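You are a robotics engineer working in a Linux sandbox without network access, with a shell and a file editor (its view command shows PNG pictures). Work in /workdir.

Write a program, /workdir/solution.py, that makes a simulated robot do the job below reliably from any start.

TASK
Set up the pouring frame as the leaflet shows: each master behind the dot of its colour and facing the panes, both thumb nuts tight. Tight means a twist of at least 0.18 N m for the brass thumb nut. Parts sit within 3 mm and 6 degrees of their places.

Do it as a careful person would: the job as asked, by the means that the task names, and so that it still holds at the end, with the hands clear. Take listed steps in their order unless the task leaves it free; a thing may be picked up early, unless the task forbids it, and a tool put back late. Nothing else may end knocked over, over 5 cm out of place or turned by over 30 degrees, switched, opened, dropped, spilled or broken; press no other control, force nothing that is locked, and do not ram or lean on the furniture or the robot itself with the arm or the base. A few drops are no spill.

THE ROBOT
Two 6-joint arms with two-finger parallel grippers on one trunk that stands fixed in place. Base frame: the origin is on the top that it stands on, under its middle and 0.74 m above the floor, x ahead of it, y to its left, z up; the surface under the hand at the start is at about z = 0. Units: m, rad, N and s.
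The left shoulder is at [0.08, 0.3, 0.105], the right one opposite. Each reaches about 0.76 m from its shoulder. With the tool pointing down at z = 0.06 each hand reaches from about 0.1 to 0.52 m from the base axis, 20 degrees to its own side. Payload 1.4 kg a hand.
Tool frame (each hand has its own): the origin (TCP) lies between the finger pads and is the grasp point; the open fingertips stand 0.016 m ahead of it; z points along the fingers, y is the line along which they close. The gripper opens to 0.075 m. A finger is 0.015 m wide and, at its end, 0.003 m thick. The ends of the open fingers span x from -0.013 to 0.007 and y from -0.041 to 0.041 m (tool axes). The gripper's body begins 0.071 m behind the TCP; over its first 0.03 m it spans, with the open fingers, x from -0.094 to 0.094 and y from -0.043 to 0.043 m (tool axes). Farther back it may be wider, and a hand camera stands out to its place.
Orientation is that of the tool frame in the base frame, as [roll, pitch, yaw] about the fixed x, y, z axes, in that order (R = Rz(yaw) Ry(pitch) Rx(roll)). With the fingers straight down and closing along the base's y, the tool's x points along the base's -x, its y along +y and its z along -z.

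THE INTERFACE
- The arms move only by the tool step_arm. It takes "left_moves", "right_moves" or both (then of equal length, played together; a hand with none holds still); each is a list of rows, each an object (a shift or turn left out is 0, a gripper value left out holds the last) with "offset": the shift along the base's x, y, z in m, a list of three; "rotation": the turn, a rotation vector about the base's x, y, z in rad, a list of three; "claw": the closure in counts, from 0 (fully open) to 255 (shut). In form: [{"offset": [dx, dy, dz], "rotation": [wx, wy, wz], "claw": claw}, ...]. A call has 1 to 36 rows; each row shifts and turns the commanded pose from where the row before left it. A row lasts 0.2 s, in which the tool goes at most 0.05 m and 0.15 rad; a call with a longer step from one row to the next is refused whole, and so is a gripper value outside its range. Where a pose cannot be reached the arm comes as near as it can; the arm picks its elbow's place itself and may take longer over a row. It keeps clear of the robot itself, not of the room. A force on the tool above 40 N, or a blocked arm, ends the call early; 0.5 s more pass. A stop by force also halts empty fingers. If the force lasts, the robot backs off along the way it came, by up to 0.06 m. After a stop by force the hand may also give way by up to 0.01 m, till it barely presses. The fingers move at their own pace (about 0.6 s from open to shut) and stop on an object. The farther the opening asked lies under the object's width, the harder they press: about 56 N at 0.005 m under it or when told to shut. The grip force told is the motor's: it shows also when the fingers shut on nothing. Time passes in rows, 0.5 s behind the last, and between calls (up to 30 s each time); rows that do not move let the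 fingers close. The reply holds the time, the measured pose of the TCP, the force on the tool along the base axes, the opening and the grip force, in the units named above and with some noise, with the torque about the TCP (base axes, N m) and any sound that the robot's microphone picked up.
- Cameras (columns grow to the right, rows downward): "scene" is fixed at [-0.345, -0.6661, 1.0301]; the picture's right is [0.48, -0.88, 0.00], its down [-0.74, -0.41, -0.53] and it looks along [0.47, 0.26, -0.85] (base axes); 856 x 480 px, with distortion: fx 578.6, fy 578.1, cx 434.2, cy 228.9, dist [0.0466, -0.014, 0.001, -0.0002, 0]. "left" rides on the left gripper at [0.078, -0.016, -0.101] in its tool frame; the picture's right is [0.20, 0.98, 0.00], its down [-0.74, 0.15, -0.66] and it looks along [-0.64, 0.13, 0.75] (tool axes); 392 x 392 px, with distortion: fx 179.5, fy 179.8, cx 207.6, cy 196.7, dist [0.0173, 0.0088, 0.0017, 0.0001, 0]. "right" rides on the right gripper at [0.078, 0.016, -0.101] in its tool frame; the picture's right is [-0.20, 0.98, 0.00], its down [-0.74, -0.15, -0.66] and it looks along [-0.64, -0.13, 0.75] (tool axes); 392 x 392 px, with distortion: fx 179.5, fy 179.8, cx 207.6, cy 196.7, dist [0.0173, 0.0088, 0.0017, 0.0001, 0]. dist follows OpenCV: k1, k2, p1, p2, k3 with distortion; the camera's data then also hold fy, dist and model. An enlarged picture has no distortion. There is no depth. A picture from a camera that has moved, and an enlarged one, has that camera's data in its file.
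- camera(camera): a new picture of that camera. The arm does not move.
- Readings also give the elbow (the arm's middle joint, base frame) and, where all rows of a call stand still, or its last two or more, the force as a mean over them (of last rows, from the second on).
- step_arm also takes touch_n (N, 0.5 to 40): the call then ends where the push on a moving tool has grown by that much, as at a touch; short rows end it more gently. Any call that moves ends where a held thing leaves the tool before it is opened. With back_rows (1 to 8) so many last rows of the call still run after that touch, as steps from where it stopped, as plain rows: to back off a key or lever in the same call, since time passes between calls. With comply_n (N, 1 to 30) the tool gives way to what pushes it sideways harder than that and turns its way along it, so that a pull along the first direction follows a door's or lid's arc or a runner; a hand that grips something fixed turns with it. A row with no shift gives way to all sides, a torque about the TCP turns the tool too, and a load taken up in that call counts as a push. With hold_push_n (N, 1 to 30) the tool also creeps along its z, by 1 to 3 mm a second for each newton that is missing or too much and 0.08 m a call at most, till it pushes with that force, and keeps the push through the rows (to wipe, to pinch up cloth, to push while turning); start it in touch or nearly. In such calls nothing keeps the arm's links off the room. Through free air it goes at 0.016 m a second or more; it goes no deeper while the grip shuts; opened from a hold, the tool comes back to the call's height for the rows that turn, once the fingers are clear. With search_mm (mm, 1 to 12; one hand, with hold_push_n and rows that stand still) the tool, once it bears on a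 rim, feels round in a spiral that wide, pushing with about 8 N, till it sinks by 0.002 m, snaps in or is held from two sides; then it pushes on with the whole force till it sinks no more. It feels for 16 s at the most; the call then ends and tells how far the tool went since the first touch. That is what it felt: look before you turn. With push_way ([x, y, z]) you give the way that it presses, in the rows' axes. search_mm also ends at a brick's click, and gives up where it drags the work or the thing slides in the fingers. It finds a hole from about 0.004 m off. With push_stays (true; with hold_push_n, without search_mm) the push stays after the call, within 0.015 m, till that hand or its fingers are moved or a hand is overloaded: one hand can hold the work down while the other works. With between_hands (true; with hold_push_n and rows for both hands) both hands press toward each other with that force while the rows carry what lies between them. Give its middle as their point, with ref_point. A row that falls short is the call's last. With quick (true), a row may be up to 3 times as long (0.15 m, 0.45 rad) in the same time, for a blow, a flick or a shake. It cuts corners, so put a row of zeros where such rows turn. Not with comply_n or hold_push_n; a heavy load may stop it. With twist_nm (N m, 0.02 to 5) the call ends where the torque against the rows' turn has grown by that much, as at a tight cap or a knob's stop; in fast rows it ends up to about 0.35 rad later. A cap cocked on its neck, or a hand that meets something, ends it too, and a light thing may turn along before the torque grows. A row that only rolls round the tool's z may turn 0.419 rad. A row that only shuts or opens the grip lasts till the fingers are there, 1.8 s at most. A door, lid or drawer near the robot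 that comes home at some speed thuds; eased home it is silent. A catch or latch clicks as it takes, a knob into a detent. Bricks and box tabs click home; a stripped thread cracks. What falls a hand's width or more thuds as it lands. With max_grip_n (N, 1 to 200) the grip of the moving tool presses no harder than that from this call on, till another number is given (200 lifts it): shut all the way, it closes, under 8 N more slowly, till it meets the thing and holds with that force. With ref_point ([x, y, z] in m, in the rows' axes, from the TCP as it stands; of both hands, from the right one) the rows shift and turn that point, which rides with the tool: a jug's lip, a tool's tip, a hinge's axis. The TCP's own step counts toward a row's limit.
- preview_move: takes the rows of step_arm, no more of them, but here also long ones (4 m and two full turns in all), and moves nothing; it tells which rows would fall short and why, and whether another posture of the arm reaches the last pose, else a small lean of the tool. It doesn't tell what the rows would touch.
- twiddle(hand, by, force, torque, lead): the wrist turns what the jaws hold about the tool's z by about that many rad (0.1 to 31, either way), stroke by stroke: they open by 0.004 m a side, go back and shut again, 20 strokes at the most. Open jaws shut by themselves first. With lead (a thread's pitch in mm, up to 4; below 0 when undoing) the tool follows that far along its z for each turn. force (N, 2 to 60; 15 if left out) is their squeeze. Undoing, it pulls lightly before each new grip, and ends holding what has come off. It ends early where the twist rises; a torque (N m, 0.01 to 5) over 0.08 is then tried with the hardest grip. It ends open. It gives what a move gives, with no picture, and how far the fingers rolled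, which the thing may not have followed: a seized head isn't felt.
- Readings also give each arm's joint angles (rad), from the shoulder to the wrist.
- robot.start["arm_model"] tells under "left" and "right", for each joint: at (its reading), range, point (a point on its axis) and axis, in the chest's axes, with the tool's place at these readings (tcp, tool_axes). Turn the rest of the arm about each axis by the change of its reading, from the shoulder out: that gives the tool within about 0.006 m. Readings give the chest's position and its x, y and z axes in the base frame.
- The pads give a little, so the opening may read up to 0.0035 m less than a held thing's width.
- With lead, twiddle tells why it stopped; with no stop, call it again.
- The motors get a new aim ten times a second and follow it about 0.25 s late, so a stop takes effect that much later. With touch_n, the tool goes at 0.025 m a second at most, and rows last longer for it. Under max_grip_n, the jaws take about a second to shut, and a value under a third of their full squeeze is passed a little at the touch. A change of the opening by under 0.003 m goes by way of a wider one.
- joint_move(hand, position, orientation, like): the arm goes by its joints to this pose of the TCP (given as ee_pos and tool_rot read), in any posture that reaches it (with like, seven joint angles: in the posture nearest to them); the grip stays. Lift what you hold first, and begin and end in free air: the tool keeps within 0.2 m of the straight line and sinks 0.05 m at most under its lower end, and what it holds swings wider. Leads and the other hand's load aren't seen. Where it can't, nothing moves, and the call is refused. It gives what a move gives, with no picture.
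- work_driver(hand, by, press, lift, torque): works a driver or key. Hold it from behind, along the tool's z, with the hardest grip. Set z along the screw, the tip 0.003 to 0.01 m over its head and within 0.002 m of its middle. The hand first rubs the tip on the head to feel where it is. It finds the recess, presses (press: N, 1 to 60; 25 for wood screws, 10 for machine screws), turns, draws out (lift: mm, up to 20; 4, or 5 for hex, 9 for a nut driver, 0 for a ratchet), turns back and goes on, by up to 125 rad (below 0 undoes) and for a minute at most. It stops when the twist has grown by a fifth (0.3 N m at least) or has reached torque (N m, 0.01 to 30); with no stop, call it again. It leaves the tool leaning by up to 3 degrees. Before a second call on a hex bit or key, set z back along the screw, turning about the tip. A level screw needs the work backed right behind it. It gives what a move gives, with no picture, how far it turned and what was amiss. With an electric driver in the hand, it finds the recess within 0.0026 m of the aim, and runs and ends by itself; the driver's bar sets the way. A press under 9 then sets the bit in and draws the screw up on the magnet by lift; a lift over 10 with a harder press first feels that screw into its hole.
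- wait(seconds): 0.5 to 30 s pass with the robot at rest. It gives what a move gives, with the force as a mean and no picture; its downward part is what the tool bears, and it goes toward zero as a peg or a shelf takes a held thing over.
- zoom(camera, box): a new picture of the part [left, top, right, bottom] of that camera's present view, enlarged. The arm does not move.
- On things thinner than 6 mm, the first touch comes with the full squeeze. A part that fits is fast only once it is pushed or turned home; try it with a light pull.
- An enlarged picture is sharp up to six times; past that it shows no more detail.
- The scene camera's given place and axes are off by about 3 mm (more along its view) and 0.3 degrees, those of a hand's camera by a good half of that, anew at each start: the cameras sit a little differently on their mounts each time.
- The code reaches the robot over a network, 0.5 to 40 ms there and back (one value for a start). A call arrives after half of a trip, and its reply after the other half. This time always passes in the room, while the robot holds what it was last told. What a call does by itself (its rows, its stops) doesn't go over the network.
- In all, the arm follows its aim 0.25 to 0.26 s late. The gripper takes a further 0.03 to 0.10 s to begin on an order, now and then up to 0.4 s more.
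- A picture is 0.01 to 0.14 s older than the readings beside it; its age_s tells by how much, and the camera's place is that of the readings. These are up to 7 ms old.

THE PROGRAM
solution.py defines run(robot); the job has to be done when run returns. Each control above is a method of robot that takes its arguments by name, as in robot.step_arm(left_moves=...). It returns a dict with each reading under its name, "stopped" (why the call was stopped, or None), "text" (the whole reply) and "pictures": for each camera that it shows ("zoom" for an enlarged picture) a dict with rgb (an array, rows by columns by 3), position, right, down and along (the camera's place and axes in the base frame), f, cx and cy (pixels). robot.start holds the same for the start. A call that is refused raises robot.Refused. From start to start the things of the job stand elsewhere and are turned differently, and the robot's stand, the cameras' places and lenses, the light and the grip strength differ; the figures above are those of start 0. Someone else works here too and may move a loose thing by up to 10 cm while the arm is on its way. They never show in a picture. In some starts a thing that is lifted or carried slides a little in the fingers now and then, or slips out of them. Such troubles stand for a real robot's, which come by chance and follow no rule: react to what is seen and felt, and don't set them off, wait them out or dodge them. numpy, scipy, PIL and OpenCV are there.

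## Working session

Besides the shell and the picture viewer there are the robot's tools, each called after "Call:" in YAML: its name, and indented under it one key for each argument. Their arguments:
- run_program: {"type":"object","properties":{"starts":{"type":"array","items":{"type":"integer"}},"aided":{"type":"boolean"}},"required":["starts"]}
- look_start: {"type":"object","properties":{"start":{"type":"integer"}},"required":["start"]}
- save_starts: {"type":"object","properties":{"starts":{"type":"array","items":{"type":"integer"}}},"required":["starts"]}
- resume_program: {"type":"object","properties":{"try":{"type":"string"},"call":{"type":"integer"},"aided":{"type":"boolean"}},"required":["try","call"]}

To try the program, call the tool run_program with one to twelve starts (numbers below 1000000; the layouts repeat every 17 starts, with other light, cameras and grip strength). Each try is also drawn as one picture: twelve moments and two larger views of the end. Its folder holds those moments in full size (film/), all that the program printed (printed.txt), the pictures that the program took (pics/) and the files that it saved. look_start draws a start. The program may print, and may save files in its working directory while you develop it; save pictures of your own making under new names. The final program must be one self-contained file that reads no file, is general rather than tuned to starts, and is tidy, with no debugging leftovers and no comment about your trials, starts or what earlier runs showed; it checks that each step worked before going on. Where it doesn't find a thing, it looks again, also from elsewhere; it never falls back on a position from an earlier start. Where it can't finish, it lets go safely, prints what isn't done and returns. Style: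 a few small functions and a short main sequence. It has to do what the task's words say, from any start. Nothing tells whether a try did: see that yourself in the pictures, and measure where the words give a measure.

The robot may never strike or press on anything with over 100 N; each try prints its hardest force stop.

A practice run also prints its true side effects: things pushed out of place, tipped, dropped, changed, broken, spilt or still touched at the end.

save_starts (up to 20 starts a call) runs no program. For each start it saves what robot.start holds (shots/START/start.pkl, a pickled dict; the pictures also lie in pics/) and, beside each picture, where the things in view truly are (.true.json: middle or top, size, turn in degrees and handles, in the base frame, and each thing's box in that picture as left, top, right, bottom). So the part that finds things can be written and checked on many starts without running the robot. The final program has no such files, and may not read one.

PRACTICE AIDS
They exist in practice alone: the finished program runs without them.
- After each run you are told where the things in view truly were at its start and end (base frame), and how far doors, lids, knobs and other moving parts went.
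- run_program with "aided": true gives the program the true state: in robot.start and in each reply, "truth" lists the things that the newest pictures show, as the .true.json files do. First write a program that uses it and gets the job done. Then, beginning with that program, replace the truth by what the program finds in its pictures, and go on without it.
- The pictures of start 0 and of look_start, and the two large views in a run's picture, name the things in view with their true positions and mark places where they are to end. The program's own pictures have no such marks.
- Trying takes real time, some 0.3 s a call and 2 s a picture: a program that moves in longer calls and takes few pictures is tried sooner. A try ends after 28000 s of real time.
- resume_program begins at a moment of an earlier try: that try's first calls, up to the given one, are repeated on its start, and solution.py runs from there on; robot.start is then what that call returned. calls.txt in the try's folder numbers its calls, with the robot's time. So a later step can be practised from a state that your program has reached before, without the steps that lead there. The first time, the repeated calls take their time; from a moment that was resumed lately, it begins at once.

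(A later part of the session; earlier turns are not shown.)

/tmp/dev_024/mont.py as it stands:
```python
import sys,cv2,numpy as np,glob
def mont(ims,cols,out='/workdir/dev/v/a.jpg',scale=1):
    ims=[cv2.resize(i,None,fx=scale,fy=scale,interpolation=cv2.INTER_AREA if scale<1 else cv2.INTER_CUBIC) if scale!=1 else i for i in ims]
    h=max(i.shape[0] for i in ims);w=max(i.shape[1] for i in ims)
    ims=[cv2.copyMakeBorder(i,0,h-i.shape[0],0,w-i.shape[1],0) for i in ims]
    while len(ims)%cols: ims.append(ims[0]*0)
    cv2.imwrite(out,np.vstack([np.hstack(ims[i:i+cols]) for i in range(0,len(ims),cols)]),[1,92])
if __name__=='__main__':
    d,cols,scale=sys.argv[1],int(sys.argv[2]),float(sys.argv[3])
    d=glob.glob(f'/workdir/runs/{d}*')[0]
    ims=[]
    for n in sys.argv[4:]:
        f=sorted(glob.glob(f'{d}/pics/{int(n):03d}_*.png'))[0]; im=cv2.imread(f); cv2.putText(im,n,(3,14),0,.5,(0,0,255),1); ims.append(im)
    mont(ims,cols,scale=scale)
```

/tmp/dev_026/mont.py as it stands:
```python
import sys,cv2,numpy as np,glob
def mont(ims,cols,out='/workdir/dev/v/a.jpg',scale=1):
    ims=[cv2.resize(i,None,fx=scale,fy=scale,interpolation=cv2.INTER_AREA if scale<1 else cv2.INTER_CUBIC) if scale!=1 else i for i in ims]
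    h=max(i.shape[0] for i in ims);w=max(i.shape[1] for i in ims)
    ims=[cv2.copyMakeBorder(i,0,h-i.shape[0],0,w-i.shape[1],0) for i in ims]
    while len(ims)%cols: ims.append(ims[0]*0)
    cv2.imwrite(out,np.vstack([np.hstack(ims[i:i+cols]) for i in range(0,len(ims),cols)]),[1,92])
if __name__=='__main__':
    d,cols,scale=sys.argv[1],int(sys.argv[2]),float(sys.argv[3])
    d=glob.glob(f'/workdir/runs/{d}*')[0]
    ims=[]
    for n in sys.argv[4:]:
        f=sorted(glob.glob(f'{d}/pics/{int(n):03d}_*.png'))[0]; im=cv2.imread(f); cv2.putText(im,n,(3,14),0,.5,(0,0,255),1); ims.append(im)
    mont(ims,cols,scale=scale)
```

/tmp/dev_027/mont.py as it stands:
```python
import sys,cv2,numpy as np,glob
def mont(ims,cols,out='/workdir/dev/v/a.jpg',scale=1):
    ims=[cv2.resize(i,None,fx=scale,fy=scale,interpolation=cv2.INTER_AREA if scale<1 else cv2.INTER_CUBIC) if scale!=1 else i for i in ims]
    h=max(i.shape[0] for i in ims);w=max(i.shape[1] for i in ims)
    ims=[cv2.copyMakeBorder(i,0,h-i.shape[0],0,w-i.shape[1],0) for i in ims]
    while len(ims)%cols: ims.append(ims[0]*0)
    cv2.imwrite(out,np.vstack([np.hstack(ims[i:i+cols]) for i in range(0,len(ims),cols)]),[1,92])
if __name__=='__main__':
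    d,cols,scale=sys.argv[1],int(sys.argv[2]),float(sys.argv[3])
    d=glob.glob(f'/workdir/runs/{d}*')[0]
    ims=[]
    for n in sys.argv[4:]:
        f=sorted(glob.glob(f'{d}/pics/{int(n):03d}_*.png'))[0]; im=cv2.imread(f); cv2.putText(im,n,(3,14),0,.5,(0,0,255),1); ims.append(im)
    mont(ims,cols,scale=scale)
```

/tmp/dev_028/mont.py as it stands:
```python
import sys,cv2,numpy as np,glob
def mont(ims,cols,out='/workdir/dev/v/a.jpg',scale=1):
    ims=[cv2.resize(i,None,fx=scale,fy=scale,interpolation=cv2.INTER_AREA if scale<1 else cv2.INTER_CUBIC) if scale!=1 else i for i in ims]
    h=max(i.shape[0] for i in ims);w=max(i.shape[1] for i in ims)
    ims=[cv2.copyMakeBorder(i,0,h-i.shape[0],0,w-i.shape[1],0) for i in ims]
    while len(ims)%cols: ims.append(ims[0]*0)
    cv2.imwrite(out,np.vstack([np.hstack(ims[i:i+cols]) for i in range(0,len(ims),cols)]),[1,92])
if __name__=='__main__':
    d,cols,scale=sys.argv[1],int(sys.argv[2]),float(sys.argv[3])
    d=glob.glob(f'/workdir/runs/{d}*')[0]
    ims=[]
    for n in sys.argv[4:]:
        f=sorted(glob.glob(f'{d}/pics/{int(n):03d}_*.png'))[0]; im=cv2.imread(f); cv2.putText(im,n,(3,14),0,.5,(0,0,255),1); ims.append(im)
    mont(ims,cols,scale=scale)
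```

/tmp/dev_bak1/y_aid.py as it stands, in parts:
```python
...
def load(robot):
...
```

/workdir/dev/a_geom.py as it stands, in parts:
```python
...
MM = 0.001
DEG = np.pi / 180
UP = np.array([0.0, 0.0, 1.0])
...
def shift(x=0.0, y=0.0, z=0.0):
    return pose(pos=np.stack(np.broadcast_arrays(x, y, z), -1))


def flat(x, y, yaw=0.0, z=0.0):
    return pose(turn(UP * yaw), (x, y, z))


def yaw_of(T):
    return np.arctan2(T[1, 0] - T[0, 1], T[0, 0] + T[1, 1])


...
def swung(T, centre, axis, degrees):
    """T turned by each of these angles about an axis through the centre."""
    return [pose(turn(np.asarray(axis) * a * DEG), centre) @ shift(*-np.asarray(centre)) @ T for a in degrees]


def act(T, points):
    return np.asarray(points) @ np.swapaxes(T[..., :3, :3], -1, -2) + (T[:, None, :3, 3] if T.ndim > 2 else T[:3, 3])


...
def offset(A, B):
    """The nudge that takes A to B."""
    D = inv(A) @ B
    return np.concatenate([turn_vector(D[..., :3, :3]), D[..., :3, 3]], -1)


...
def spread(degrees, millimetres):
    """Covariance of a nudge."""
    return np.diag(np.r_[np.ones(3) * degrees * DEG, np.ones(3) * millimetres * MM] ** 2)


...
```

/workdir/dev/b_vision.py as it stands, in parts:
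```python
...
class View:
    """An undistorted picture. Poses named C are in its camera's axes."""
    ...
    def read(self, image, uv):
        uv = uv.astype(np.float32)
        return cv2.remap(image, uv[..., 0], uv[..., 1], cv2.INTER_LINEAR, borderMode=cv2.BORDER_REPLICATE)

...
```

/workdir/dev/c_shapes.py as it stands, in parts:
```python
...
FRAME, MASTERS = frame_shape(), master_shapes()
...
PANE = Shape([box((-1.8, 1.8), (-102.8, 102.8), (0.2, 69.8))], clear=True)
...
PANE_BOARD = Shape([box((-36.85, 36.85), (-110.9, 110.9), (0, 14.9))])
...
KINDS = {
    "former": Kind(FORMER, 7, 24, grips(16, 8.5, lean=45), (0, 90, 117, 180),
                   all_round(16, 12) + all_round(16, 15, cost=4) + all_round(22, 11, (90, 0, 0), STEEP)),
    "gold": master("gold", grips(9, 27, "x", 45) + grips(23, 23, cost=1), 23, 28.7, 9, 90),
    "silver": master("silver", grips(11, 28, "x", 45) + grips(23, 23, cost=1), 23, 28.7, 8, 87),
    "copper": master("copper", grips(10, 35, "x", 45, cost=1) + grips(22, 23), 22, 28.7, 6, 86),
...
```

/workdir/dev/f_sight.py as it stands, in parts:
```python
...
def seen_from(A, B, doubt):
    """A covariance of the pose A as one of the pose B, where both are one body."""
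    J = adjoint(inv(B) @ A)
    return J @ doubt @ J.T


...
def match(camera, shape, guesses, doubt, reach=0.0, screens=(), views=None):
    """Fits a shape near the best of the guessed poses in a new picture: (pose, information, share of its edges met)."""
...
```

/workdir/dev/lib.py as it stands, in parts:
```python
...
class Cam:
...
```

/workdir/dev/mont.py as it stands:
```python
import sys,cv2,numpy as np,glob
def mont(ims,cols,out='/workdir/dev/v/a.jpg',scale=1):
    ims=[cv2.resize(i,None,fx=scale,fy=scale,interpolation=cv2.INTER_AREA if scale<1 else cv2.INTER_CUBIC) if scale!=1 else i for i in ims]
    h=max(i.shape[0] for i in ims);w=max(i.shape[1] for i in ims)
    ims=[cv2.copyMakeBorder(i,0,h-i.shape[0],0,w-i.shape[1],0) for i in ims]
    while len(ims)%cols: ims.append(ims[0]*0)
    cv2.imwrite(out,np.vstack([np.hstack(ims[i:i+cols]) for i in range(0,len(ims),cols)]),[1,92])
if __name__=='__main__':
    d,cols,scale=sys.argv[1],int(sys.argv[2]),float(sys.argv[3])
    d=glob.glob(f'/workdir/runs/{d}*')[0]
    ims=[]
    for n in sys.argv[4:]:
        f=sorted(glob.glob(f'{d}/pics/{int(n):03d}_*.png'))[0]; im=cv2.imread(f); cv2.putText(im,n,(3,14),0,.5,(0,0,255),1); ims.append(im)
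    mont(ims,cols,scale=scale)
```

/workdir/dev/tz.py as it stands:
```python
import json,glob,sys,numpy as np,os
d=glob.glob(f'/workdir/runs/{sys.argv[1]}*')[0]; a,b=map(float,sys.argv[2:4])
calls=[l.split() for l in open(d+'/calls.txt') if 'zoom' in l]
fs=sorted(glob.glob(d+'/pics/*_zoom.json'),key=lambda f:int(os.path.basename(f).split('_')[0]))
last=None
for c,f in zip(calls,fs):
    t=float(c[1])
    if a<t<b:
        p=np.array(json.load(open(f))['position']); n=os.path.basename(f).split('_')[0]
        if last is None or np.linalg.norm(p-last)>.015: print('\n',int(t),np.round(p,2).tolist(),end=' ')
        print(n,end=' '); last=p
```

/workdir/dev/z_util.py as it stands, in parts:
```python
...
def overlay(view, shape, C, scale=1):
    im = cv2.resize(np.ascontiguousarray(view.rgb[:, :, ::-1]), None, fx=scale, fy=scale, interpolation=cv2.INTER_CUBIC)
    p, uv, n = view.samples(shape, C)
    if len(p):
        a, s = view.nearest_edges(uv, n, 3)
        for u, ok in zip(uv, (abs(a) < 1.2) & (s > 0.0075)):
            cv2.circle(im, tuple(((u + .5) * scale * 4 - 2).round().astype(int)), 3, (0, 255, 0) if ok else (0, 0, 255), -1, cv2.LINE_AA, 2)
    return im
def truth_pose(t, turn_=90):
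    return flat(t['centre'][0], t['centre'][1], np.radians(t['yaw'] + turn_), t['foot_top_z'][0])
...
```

View /workdir/dev/v/a.jpg

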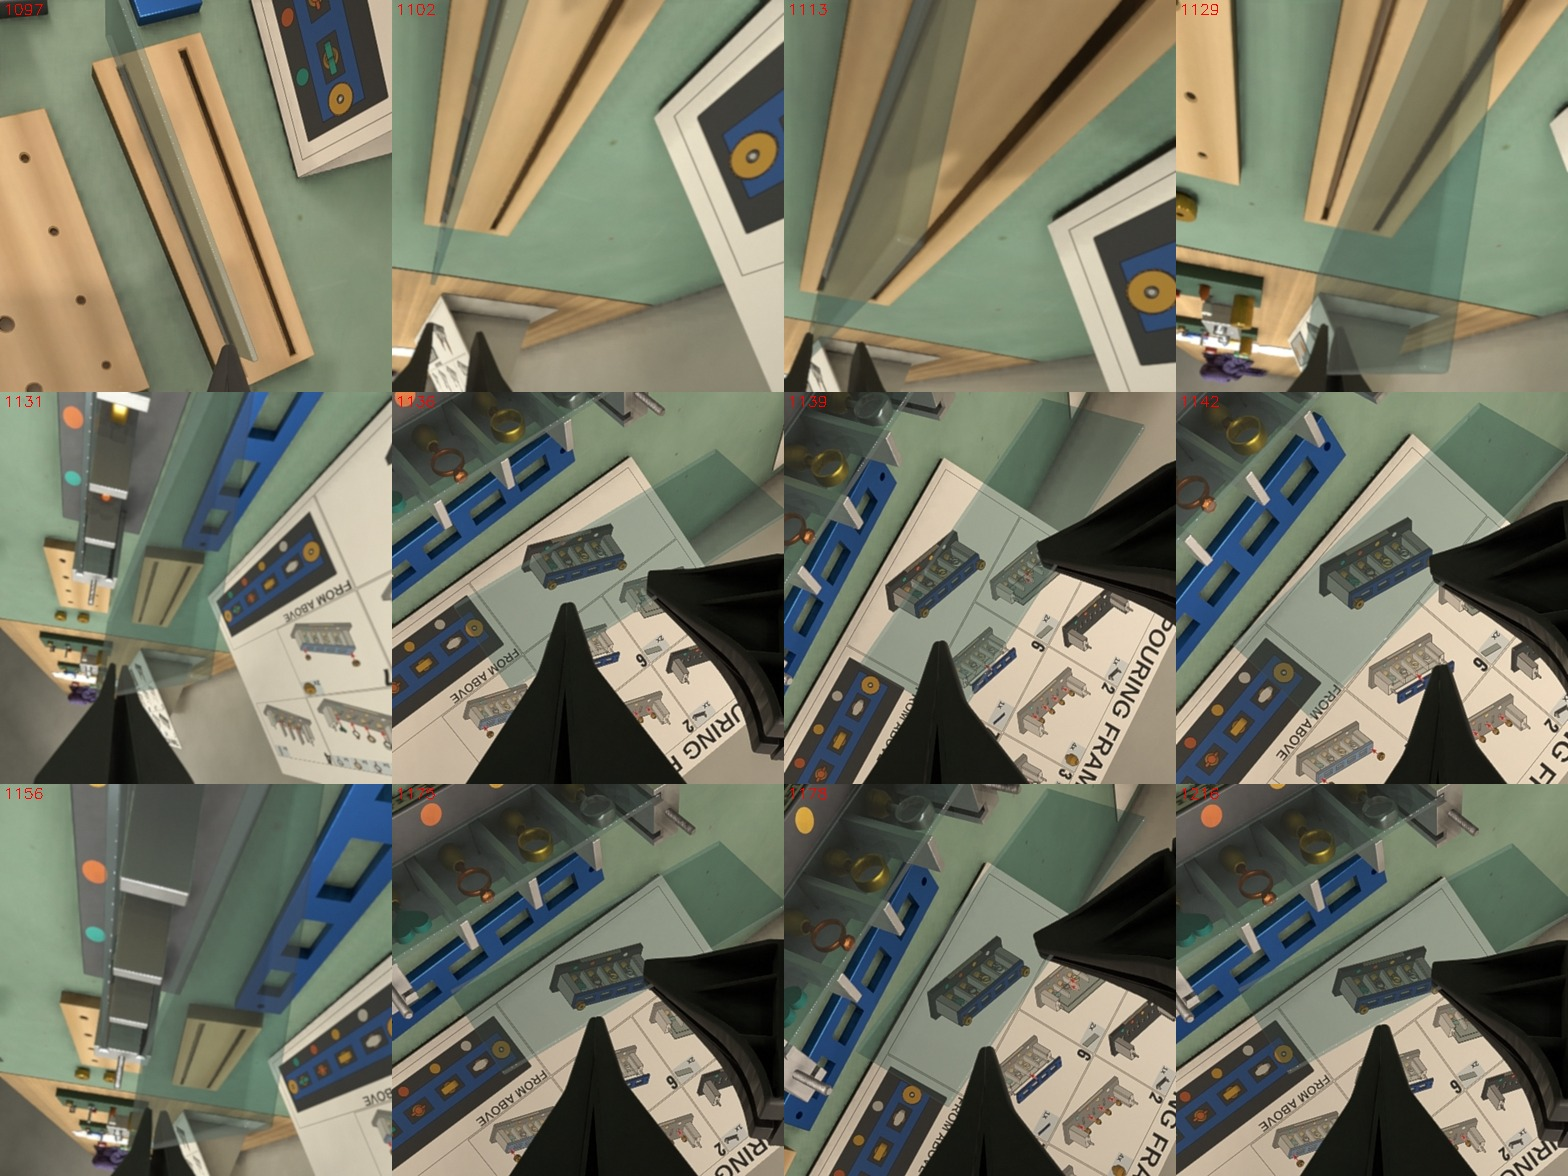

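```bash
cd /workdir; cat dev/lib.py; cat dev/b_vision.py
```

```text
import sys,os,pickle; sys.path.insert(0,'/workdir/dev')
from build import src,ALL
from mont import mont
os.chdir('/tmp'); exec(src(ALL+['z_util'])); os.chdir('/workdir')
def mkview(rgb,f,c,T): return View(dict(rgb=rgb,f=f,cx=c[0],cy=c[1],right=T[:3,0],down=T[:3,1],along=T[:3,2],position=T[:3,3]))
def stream(path):
    with open(path,'rb') as f:
        n=0
        while True:
            try: r=pickle.load(f)
            except EOFError: return
            n+=1
            name,png,ff,c,eye,guess,doubt,reach,turns,screens,T,met=r[:12]; n=r[12] if len(r)>12 else n
            yield dict(n=n,name=name,png=png,f=ff,c=c,eye=eye,guess=guess,doubt=doubt,reach=reach,turns=turns,screens=screens,T=T,met=met)
def sview(r):
    v=mkview(cv2.imdecode(r['png'],1),r['f'],r['c'],r['eye']); v.screens=[((globals().get(a) or MASTERS[a]),b,MM) for a,b in r['screens']]; return v
def room_from(run,tag='survey',robot=None):
    st=pickle.load(open(f'/workdir/runs/{run}/state_{tag}.pkl','rb'))
    start=pickle.load(open('/workdir/shots/%d/start.pkl'%(int(run.split('start')[1])%17),'rb'))
    robot=robot(start) if robot else type('R',(),dict(start=start))
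    room=Room(robot); room.back,room.dots=st['back'],st['dots']
    for t,(n,met,h,seat,anchor) in zip(room.things,st['things']):
        t.met,t.seat,t.anchor=met,seat,anchor; t.holder=None if h is None else [x for x in room.things+room.arms if x.name==h][0]
    for t in room.things:
        if t.holder and 'board' in t.holder.name: t.home=Place(t.holder,t.anchor,.011)
    for a,(si,x,m,aim) in zip(room.arms,st['arms']): a.model.sightings,a.mount=si,m; a.model.adopt(x)
    return room
import glob,json
def wides(run):
    for p in sorted(glob.glob(f'runs/{run}/pics/*_zoom.json')):
        j=json.load(open(p))
        if j['f']<215 or j['f']<640 and j['position'][2]>.9:
            j['rgb']=cv2.imread(p[:-4]+'png')[:,:,::-1].copy(); yield p,View(j)
class Cam:
    def __init__(s,r): s.eye=r['eye']
    def screens(s): return []
def rematch(r,shape,guesses,doubt,reach):
    v=sview(r); scr=[(a,r['eye']@b) for a,b,_ in v.screens]
    return match(Cam(r),shape,guesses,doubt,reach,scr,[v])
def crop(r,sh,T,size=.024,px=300):
    v=sview(r); C=inv(r['eye'])@T; c=v.pixels(act(C,sh.middle)); h=v.f*size/norm(act(C,sh.middle)); k=int(np.ceil(px/2/h))
    return [cv2.resize(cv2.getRectSubPix(im,(int(2*h*k),)*2,tuple(c*k)),(px,px)) for im in (cv2.resize(v.rgb[:,:,::-1].copy(),None,fx=k,fy=k,interpolation=cv2.INTER_CUBIC),overlay(v,sh,C,k))]


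# ---------------------------------------------------------------- pictures

class View:
    """An undistorted picture. Poses named C are in its camera's axes."""

    def __init__(self, picture):
        self.rgb, self.f = picture["rgb"], picture["f"]
        self.centre = np.array([picture["cx"], picture["cy"]])
        u, _, v = np.linalg.svd(np.column_stack([picture["right"], picture["down"], picture["along"]]))
        self.T = pose(u @ v, picture["position"])
        self.tone = cv2.GaussianBlur(np.sqrt(self.rgb.astype(np.float32) / 255 + 0.02), (0, 0), 0.8)
        self.screens = []

    def pixels(self, points):
        return self.centre + self.f * points[..., :2] / np.maximum(points[..., 2:], 1e-3)

    def rays(self, uv):
        return np.concatenate([(uv - self.centre) / self.f, np.ones_like(uv[..., :1])], -1)

    def inside(self, uv):
        return ((uv > 3) & (uv < np.array(self.rgb.shape[1::-1]) - 4)).all(-1)

    def overlaps(self, points):
        uv = self.pixels(points)
        return (uv.max(0) > 0).all() and (uv.min(0) < self.rgb.shape[1::-1]).all()

    def read(self, image, uv):
        uv = uv.astype(np.float32)
        return cv2.remap(image, uv[..., 0], uv[..., 1], cv2.INTER_LINEAR, borderMode=cv2.BORDER_REPLICATE)

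    def samples(self, shape, C, step=5):
        """Points along the visible edges of a shape: (points, their pixels, the edges' normals there)."""
        eye = inv(C)[:3, 3]
        E = np.vstack([shape.lines] + [s.seen_edges(eye) for s in shape.solids])
        a, b = act(C, E[:, :3]), act(C, E[:, 3:])
        length = np.minimum(norm(self.pixels(a) - self.pixels(b), axis=1), 2000)
        ends = np.r_[0, np.cumsum(length)]
        t = np.arange(step / 2, ends[-1], step)
        k = np.searchsorted(ends, t, "right") - 1
        along = E[k, 3:] - E[k, :3]
        points = E[k, :3] + ((t - ends[k]) / length[k])[:, None] * along
        keep = self.inside(self.pixels(act(C, points))) & (act(C, points)[:, 2] > 0.02)
        points, along = points[keep], along[keep]
        for other, D, grow in [(shape, C, -0.4 * MM)] + self.screens:
            for block in other.hiders:
                keep = ~block.hides(act(inv(D) @ C, points), inv(D)[:3, 3], grow)
                points, along = points[keep], along[keep]
        uv = self.pixels(act(C, points))
        d = self.pixels(act(C, points + 1e-3 * along)) - uv
        return points, uv, d[:, ::-1] * [1, -1] / (norm(d, axis=1)[:, None] + 1e-12)

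    def nearest_edges(self, uv, normals, reach):
        """How far along each normal the likeliest edge lies, and how strong it is."""
        t = np.arange(-reach - 1, reach + 1.01, 0.5)
        line = uv[:, None] + t[None, :, None] * normals[:, None]
        beside = (normals[:, ::-1] * [1, -1])[:, None]
        profile = sum(self.read(self.tone, line + k * beside) for k in (-1, 0, 1)) / 3
        slope, t = norm(profile[:, 2:] - profile[:, :-2], axis=2), t[2:-2]
        before, here, after = slope[:, :-2], slope[:, 1:-1], slope[:, 2:]
        merit = np.where((here >= after) & (here > before), np.sqrt(here) * np.exp(-0.5 * (t / (0.6 * reach)) ** 2), 0)
        k = np.arange(len(uv)), merit.argmax(1)
        bend = np.minimum(before[k] - 2 * here[k] + after[k], -1e-9)
        found = merit[k] > 0
        return np.where(found, t[k[1]] + 0.25 * (before[k] - after[k]) / bend, 0), here[k] * found


def pixel_rates(view, C, points, directions):
    """How fast each point's pixel moves in its direction as C is nudged."""
    Q = act(C, points)
    g = np.c_[directions, -(directions * Q[:, :2]).sum(1) / Q[:, 2]] * (view.f / Q[:, 2:]) @ C[:3, :3]
    return np.c_[np.cross(points, g), g]


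def slide_into_place(view, shape, starts, reach, doubt):
    """Slides each start pose over the picture by up to reach (m); gives the best start and its likeliest slid pose."""
    reach = reach * view.f / norm(act(starts[0], shape.middle))
    k = max(1.0, reach / 25)
    small = cv2.resize(view.tone, None, fx=1 / k, fy=1 / k, interpolation=cv2.INTER_AREA)
    gx, gy, r = cv2.Sobel(small, -1, 1, 0) / 8, cv2.Sobel(small, -1, 0, 1) / 8, int(reach / k) + 1
    maps = []
    for a in np.arange(8) * np.pi / 8:
        across = norm(gx * np.cos(a) + gy * np.sin(a), axis=2)
        lengthwise = norm(gy * np.cos(a) - gx * np.sin(a), axis=2)
        maps.append(np.pad(cv2.GaussianBlur(np.tanh((across - lengthwise) / 0.02).astype(np.float32), (0, 0), 1), r + 2))
    start, best, most = starts[0], starts[0], -1.0
    for C in starts:
        points, uv, normals = view.samples(shape, C, 3 * k)
        if len(points) < 8:
            continue
        score = np.zeros((2 * r + 1, 2 * r + 1), np.float32)
        sectors = np.round(np.arctan2(normals[:, 1], normals[:, 0]) * 8 / np.pi).astype(int) % 8
        for (x, y), sector in zip(((uv + 0.5) / k).astype(int) + 2, sectors):
            score += maps[sector][y:y + 2 * r + 1, x:x + 2 * r + 1]
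        if score.max() / np.sqrt(len(uv)) > most:
            most = score.max() / np.sqrt(len(uv))
            y, x = np.unravel_index(score.argmax(), score.shape)
            start, best, middle = C, C, points.mean(0)
            goal = view.pixels(act(C, middle)) + k * np.array([x - r, y - r])
            for _ in range(3):
                J = pixel_rates(view, best, np.array([middle, middle]), np.eye(2))
                best = nudge(best, doubt @ J.T @ np.linalg.solve(J @ doubt @ J.T, goal - view.pixels(act(best, middle))))
    return start, best


def fit_edges(views, shape, C, expected, doubt, reaches=(8, 6, 4, 3, 2.5, 2)):
    """Refines C on the edges, given an expected pose and its covariance: (C, information, share of edges met).

    In that share, the edges across a long thing count as much as those along it."""
    prior = inv(doubt)
    for reach in reaches:
        matches = []
        for view in views:
            points, uv, normals = view.samples(shape, C)
            if len(points):
                along, strength = view.nearest_edges(uv, normals, reach)
                matches.append((view, points, uv + along[:, None] * normals, normals, np.clip(strength / 0.03, 0, 1)))
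        if sum(len(m[1]) for m in matches) < 12:
            return C, np.zeros((6, 6)), 0.0
        for _ in range(3):
            info, pull, met = np.zeros((6, 6)), -prior @ offset(expected, C), []
            for view, points, found, normals, trust in matches:
                miss = ((found - view.pixels(act(C, points))) * normals).sum(1)
                J = pixel_rates(view, C, points, normals)
                weight = 0.5 * trust * (trust > 0.25) / (1 + (miss / (0.25 * reach)) ** 2)
                info += J.T @ (J * weight[:, None])
                pull += J.T @ (weight * miss)
                met.append((trust > 0.25) & (np.abs(miss) < 1.0))
            C = nudge(C, np.linalg.solve(info + prior, pull))
    normals = np.vstack([m[3] for m in matches])
    shares = (normals @ np.linalg.eigh(normals.T @ normals)[1]) ** 2 + 0.02
    return C, info, (np.concatenate(met) @ shares / shares.sum(0)).mean()
```

```bash
cd /workdir; cat dev/z_util.py; cat > dev/r1.py <<'E'
exec(open('/workdir/dev/lib.py').read())
def pic(run,n):
    p=f'runs/{run}/pics/{n:03d}_zoom.json'; j=json.load(open(p)); j['rgb']=cv2.imread(p[:-4]+'png')[:,:,::-1].copy(); return View(j)
def frame_of(lay):
    for t in json.load(open(f'shots/{lay}/pics/000_scene.true.json'))['things']:
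        if t['name']=='pouring frame': return truth_pose(t)
def eye_in_frame(run,n,F):
    v=pic(run,n); best=None
    T,_,met=match(Cam(dict(eye=v.T)),FRAME,swung(F,F[:3,3],UP,(0,-2,2,-4,4,-6,6)),seen_from(v.T,F,spread(3,10)),40*MM,[],[v])
    return inv(T)@v.T,met
if __name__=='__main__':
    run='028_start88'; F=frame_of(3); print(F)
    ims=[]
    for ns in ((1136,1139,1142,1145),(1175,1178,1181,1184),(1216,1219,1222,1225),(1508,1511,1514,1517)):
        for n in ns:
            eye,met=eye_in_frame(run,n-1,F); v=pic(run,n)
            G=shift(.0144,0,.086+(.045 if n<1150 else .024))
            st=[T for z in (-.015,0,.015) for T in swung(shift(z=z)@G,act(G,(0,.05,.06)),(1,0,0),range(-20,21,2))]
            T,_,m=match(Cam(dict(eye=eye)),PANE,st,spread((6,.7,.4),(1,8,8)),15*MM,[(FRAME,np.eye(4))],[v])
            print(n,round(met,2),round(m,2),np.round(offset(G,T)/np.r_[[DEG]*3,[MM]*3],1))
            ims.append(overlay(v,PANE,inv(eye)@T,1))
    mont(ims,4)
E
python3 dev/r1.py
```

```text
import pickle, time, os
np.set_printoptions(precision=2, suppress=True, linewidth=200)
LOG = open('log.txt', 'w')
def log(*a): print(*a, file=LOG, flush=True)
def dm(x): return np.r_[x[:3] / DEG, x[3:] / MM]
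def overlay(view, shape, C, scale=1):
    im = cv2.resize(np.ascontiguousarray(view.rgb[:, :, ::-1]), None, fx=scale, fy=scale, interpolation=cv2.INTER_CUBIC)
    p, uv, n = view.samples(shape, C)
    if len(p):
        a, s = view.nearest_edges(uv, n, 3)
        for u, ok in zip(uv, (abs(a) < 1.2) & (s > 0.0075)):
            cv2.circle(im, tuple(((u + .5) * scale * 4 - 2).round().astype(int)), 3, (0, 255, 0) if ok else (0, 0, 255), -1, cv2.LINE_AA, 2)
    return im
def truth_pose(t, turn_=90):
    return flat(t['centre'][0], t['centre'][1], np.radians(t['yaw'] + turn_), t['foot_top_z'][0])
def jpath(a, b):
    return np.linspace(a, b, int(np.abs(a - b).max() / 0.05) + 2)[1:]
[[ 1.    0.09  0.    0.33]
 [-0.09  1.    0.    0.06]
 [ 0.    0.    1.    0.  ]
 [ 0.    0.    0.    1.  ]]
1136 0.83 0.27 [  3.5  -0.2   0.    0.1 -16.7  -9.3]
1139 0.52 0.42 [ 5.3  0.1  0.2  0.3 -3.4 -0.8]
1142 0.34 0.57 [ -0.6   0.3  -0.    0.5 -21.3  -6.5]
1145 0.28 0.25 [-9.1  0.1 -0.  -0.2  8.2 -9.9]
1175 0.81 0.3 [ 3.6 -0.8  0.1  0.8  5.7  0.5]
1178 0.52 0.44 [ -2.8   0.    0.   -0.   19.9 -15.7]
1181 0.27 0.46 [-7.7  0.1  0.1  0.   0.1  7.3]
1184 0.22 0.53 [ -0.5  -0.    0.   -0.3  -5.8 -21.6]
1216 0.81 0.5 [ 6.3 -0.6  0.   0.3  9.2 -0.5]
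1219 0.51 0.29 [ 6.7 -0.3  0.   0.4 -1.3 -9.6]
1222 0.33 0.5 [ 0.1 -0.1 -0.   0.  -0.  12.4]
1225 0.6 0.3 [ 3.2 -0.4 -0.1  0.6 23.7  0.3]
1508 0.64 0.33 [ 5.7 -0.9  0.   1.1  8.5  1.6]
1511 0.52 0.34 [ 6.8 -0.7 -0.   1.5  9.7 -9.9]
1514 0.31 0.57 [  2.   -0.5  -0.    0.    4.1 -16.9]
1517 0.34 0.31 [ -9.8  -0.1   0.   -0.2 -19.6 -19.6]
```

View /workdir/dev/v/a.jpg

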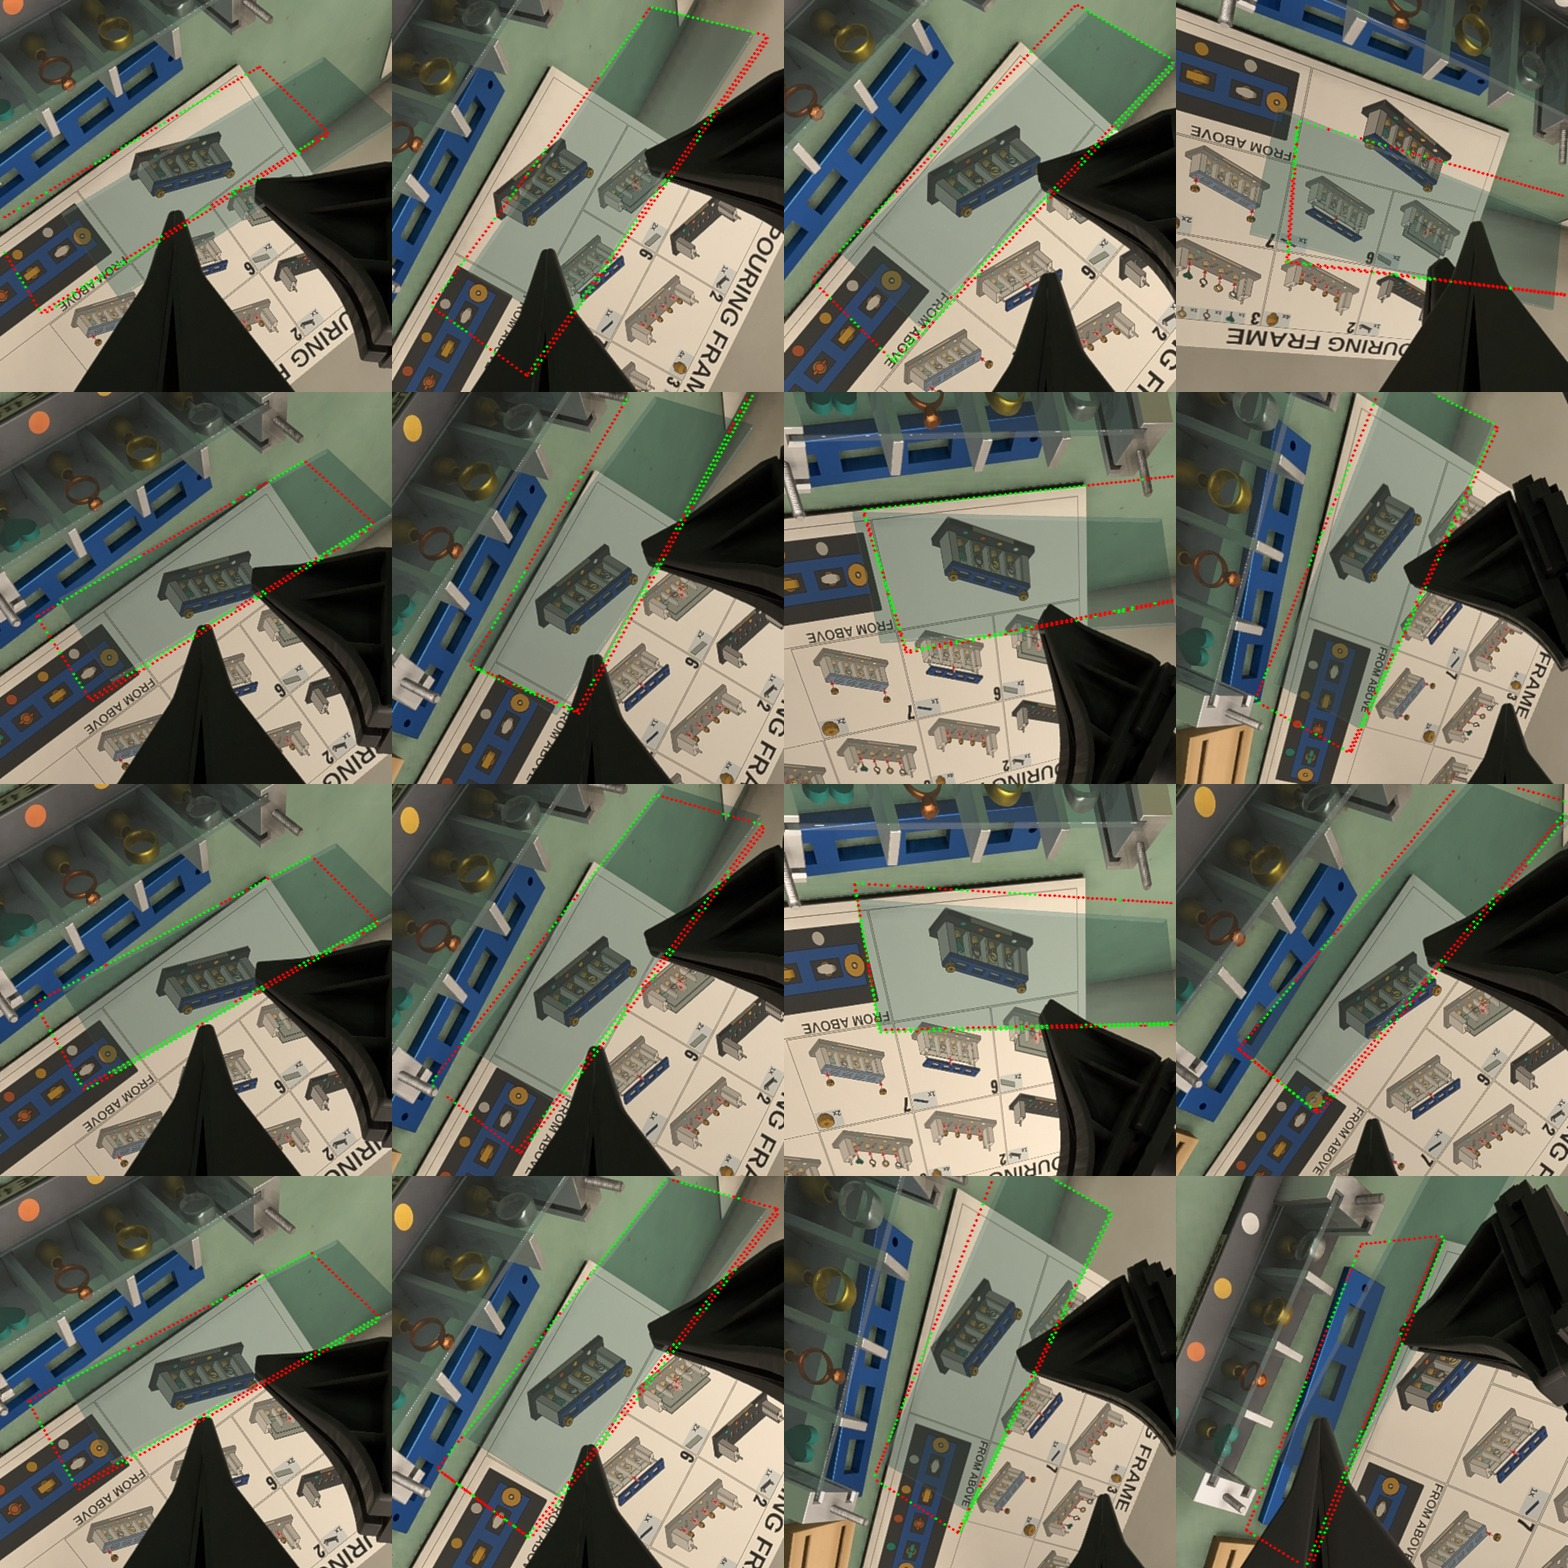

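```bash
cd /workdir; cat > dev/r2.py <<'E'
exec(open('/workdir/dev/r1.py').read().split("if __name__")[0])
import time
run='028_start88'; F=frame_of(3); ims=[]
for n in (1136,1175,1216,1508):
    eye,met=eye_in_frame(run,n-1,F); v=pic(run,n)
    G=shift(.0144,0,.086+(.045 if n<1150 else .024)); t0=time.time()
    res=[]
    for y in (-.02,0,.02):
      for a in range(-12,13,1):
        st=swung(shift(y=y)@G,act(G,(0,.05,.06)),(1,0,0),[a])
        T,_,m=match(Cam(dict(eye=eye)),PANE,st,spread((.7,.7,.4),(1,8,8)),12*MM,[(FRAME,np.eye(4))],[v]); res.append((m,T))
    m,T=max(res,key=lambda r:r[0])
    print(n,round(met,2),round(m,2),dm(offset(G,T)),time.time()-t0)
    ims.append(overlay(v,PANE,inv(eye)@T,1))
ps=[truth_pose(t) for t in json.load(open(f'shots/3/pics/000_scene.true.json'))['things'] if 'pane' in t['name']]
B=flat(*np.mean([p[:2,3] for p in ps],0),yaw_of(ps[0])); print(B)
v=pic(run,1096)
T,_,met=match(Cam(dict(eye=v.T)),PANE_BOARD,swung(B,B[:3,3],UP,(0,-2,2,-4,4,-6,6)),seen_from(v.T,B,spread(3,10)),40*MM,[],[v])
eye=inv(T)@v.T; print(met); ims.append(overlay(v,PANE_BOARD,inv(eye),1))
v=pic(run,1097); G=shift(-.0208,0,.005); ims.append(overlay(v,PANE,inv(eye)@G,1))
T,_,m=match(Cam(dict(eye=eye)),PANE,[G]+swung(G,G[:3,3],G[:3,1],(-7,7)),KINDS['pane'].play,4*MM,[(PANE_BOARD,np.eye(4))],[v]); print(m,dm(offset(G,T))); ims.append(overlay(v,PANE,inv(eye)@T,1))
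res=[]
for y in (-.02,-.01,0,.01,.02):
  for a in range(-4,5,1):
    T,_,m=match(Cam(dict(eye=eye)),PANE,swung(shift(y=y,z=abs(a)*.0018)@G,G[:3,3],(1,0,0),[a]),spread((1,3,.4),(.5,5,3)),6*MM,[(PANE_BOARD,np.eye(4))],[v]); res.append((m,T))
m,T=max(res,key=lambda r:r[0]); print(m,dm(offset(G,T))); ims.append(overlay(v,PANE,inv(eye)@T,1))
mont(ims,4)
E
python3 dev/r2.py
```

```text
1136 0.83 0.81 [ 3.54 -1.07 -0.23  2.38 22.56 10.45] 6.936596155166626
1175 0.81 0.88 [ 4.98 -0.62  0.34 -0.78 22.55  1.15] 6.8464438915252686
1216 0.81 0.87 [ 6.59 -0.77  0.33 -0.33 27.77  2.12] 7.890548944473267
1508 0.64 0.77 [ 6.61 -0.99 -0.25  0.65 32.85  3.13] 6.32903528213501
[[ 1.   -0.05  0.    0.42]
 [ 0.05  1.    0.   -0.21]
 [ 0.    0.    1.    0.  ]
 [ 0.    0.    0.    1.  ]]
0.9291864993648287
0.6086267964642225 [ 0.36 -3.24 -0.53 -0.25  0.3  -0.03]
0.8993011036718026 [ 2.64 -4.69  0.04 -0.1  19.32  5.93]
```

View /workdir/dev/v/a.jpg

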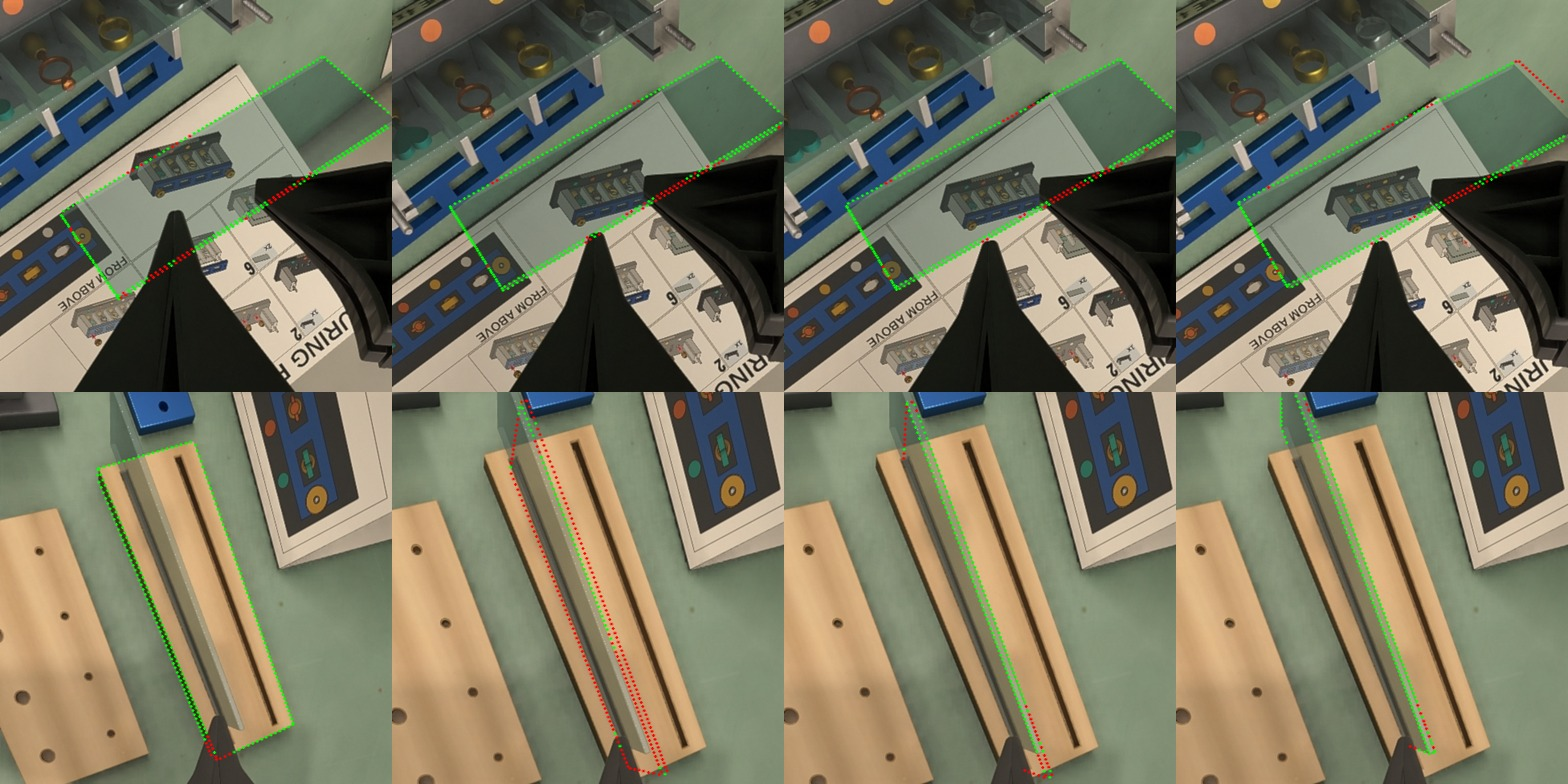

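```bash
cd /workdir; python3 dev/tz.py 028_start88 860 1160; python3 dev/mont.py 028_start88 4 1 960 961 972 991 995 999 1003 1025 1033 1037 1042 1048
```

```text
 866 [0.24, 0.06, 0.26] 739 740 
 874 [0.24, 0.06, 0.19] 751 752 761 762 
 889 [0.29, 0.19, 0.22] 766 
 896 [0.29, 0.19, 0.2] 776 
 903 [0.29, 0.19, 0.21] 784 
 909 [0.24, 0.11, 0.26] 786 787 
 917 [0.24, 0.11, 0.19] 798 799 810 811 
 952 [0.45, -0.31, 0.18] 817 
 954 [0.45, -0.31, 0.15] 820 
 964 [0.44, -0.31, 0.17] 833 
 968 [0.32, -0.04, 0.26] 835 
 981 [0.06, 0.11, 0.29] 839 840 
 985 [0.05, 0.2, 0.29] 842 843 
 988 [0.05, 0.14, 0.26] 845 846 
 992 [0.07, 0.11, 0.27] 848 849 
 1005 [0.32, -0.04, 0.26] 852 853 
 1012 [0.32, -0.04, 0.23] 862 863 870 
 1034 [0.06, 0.11, 0.29] 874 875 
 1039 [0.06, 0.2, 0.29] 877 878 
 1044 [0.1, 0.15, 0.33] 880 881 
 1050 [0.06, 0.16, 0.31] 883 884 
 1063 [0.32, -0.04, 0.24] 887 888 899 900 
 1092 [0.32, -0.04, 0.17] 920 921 
 1097 [0.41, -0.31, 0.18] 924 
 1101 [0.4, -0.31, 0.14] 929 
 1111 [0.4, -0.31, 0.17] 941 
 1114 [0.34, -0.04, 0.24] 943 
 1124 [0.07, 0.11, 0.29] 946 947 
 1128 [0.06, 0.2, 0.29] 949 950 
 1133 [0.08, 0.03, 0.29] 952 953 
 1140 [0.09, 0.17, 0.22] 955 956 
 1154 [0.34, -0.04, 0.24] 960 961 
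```

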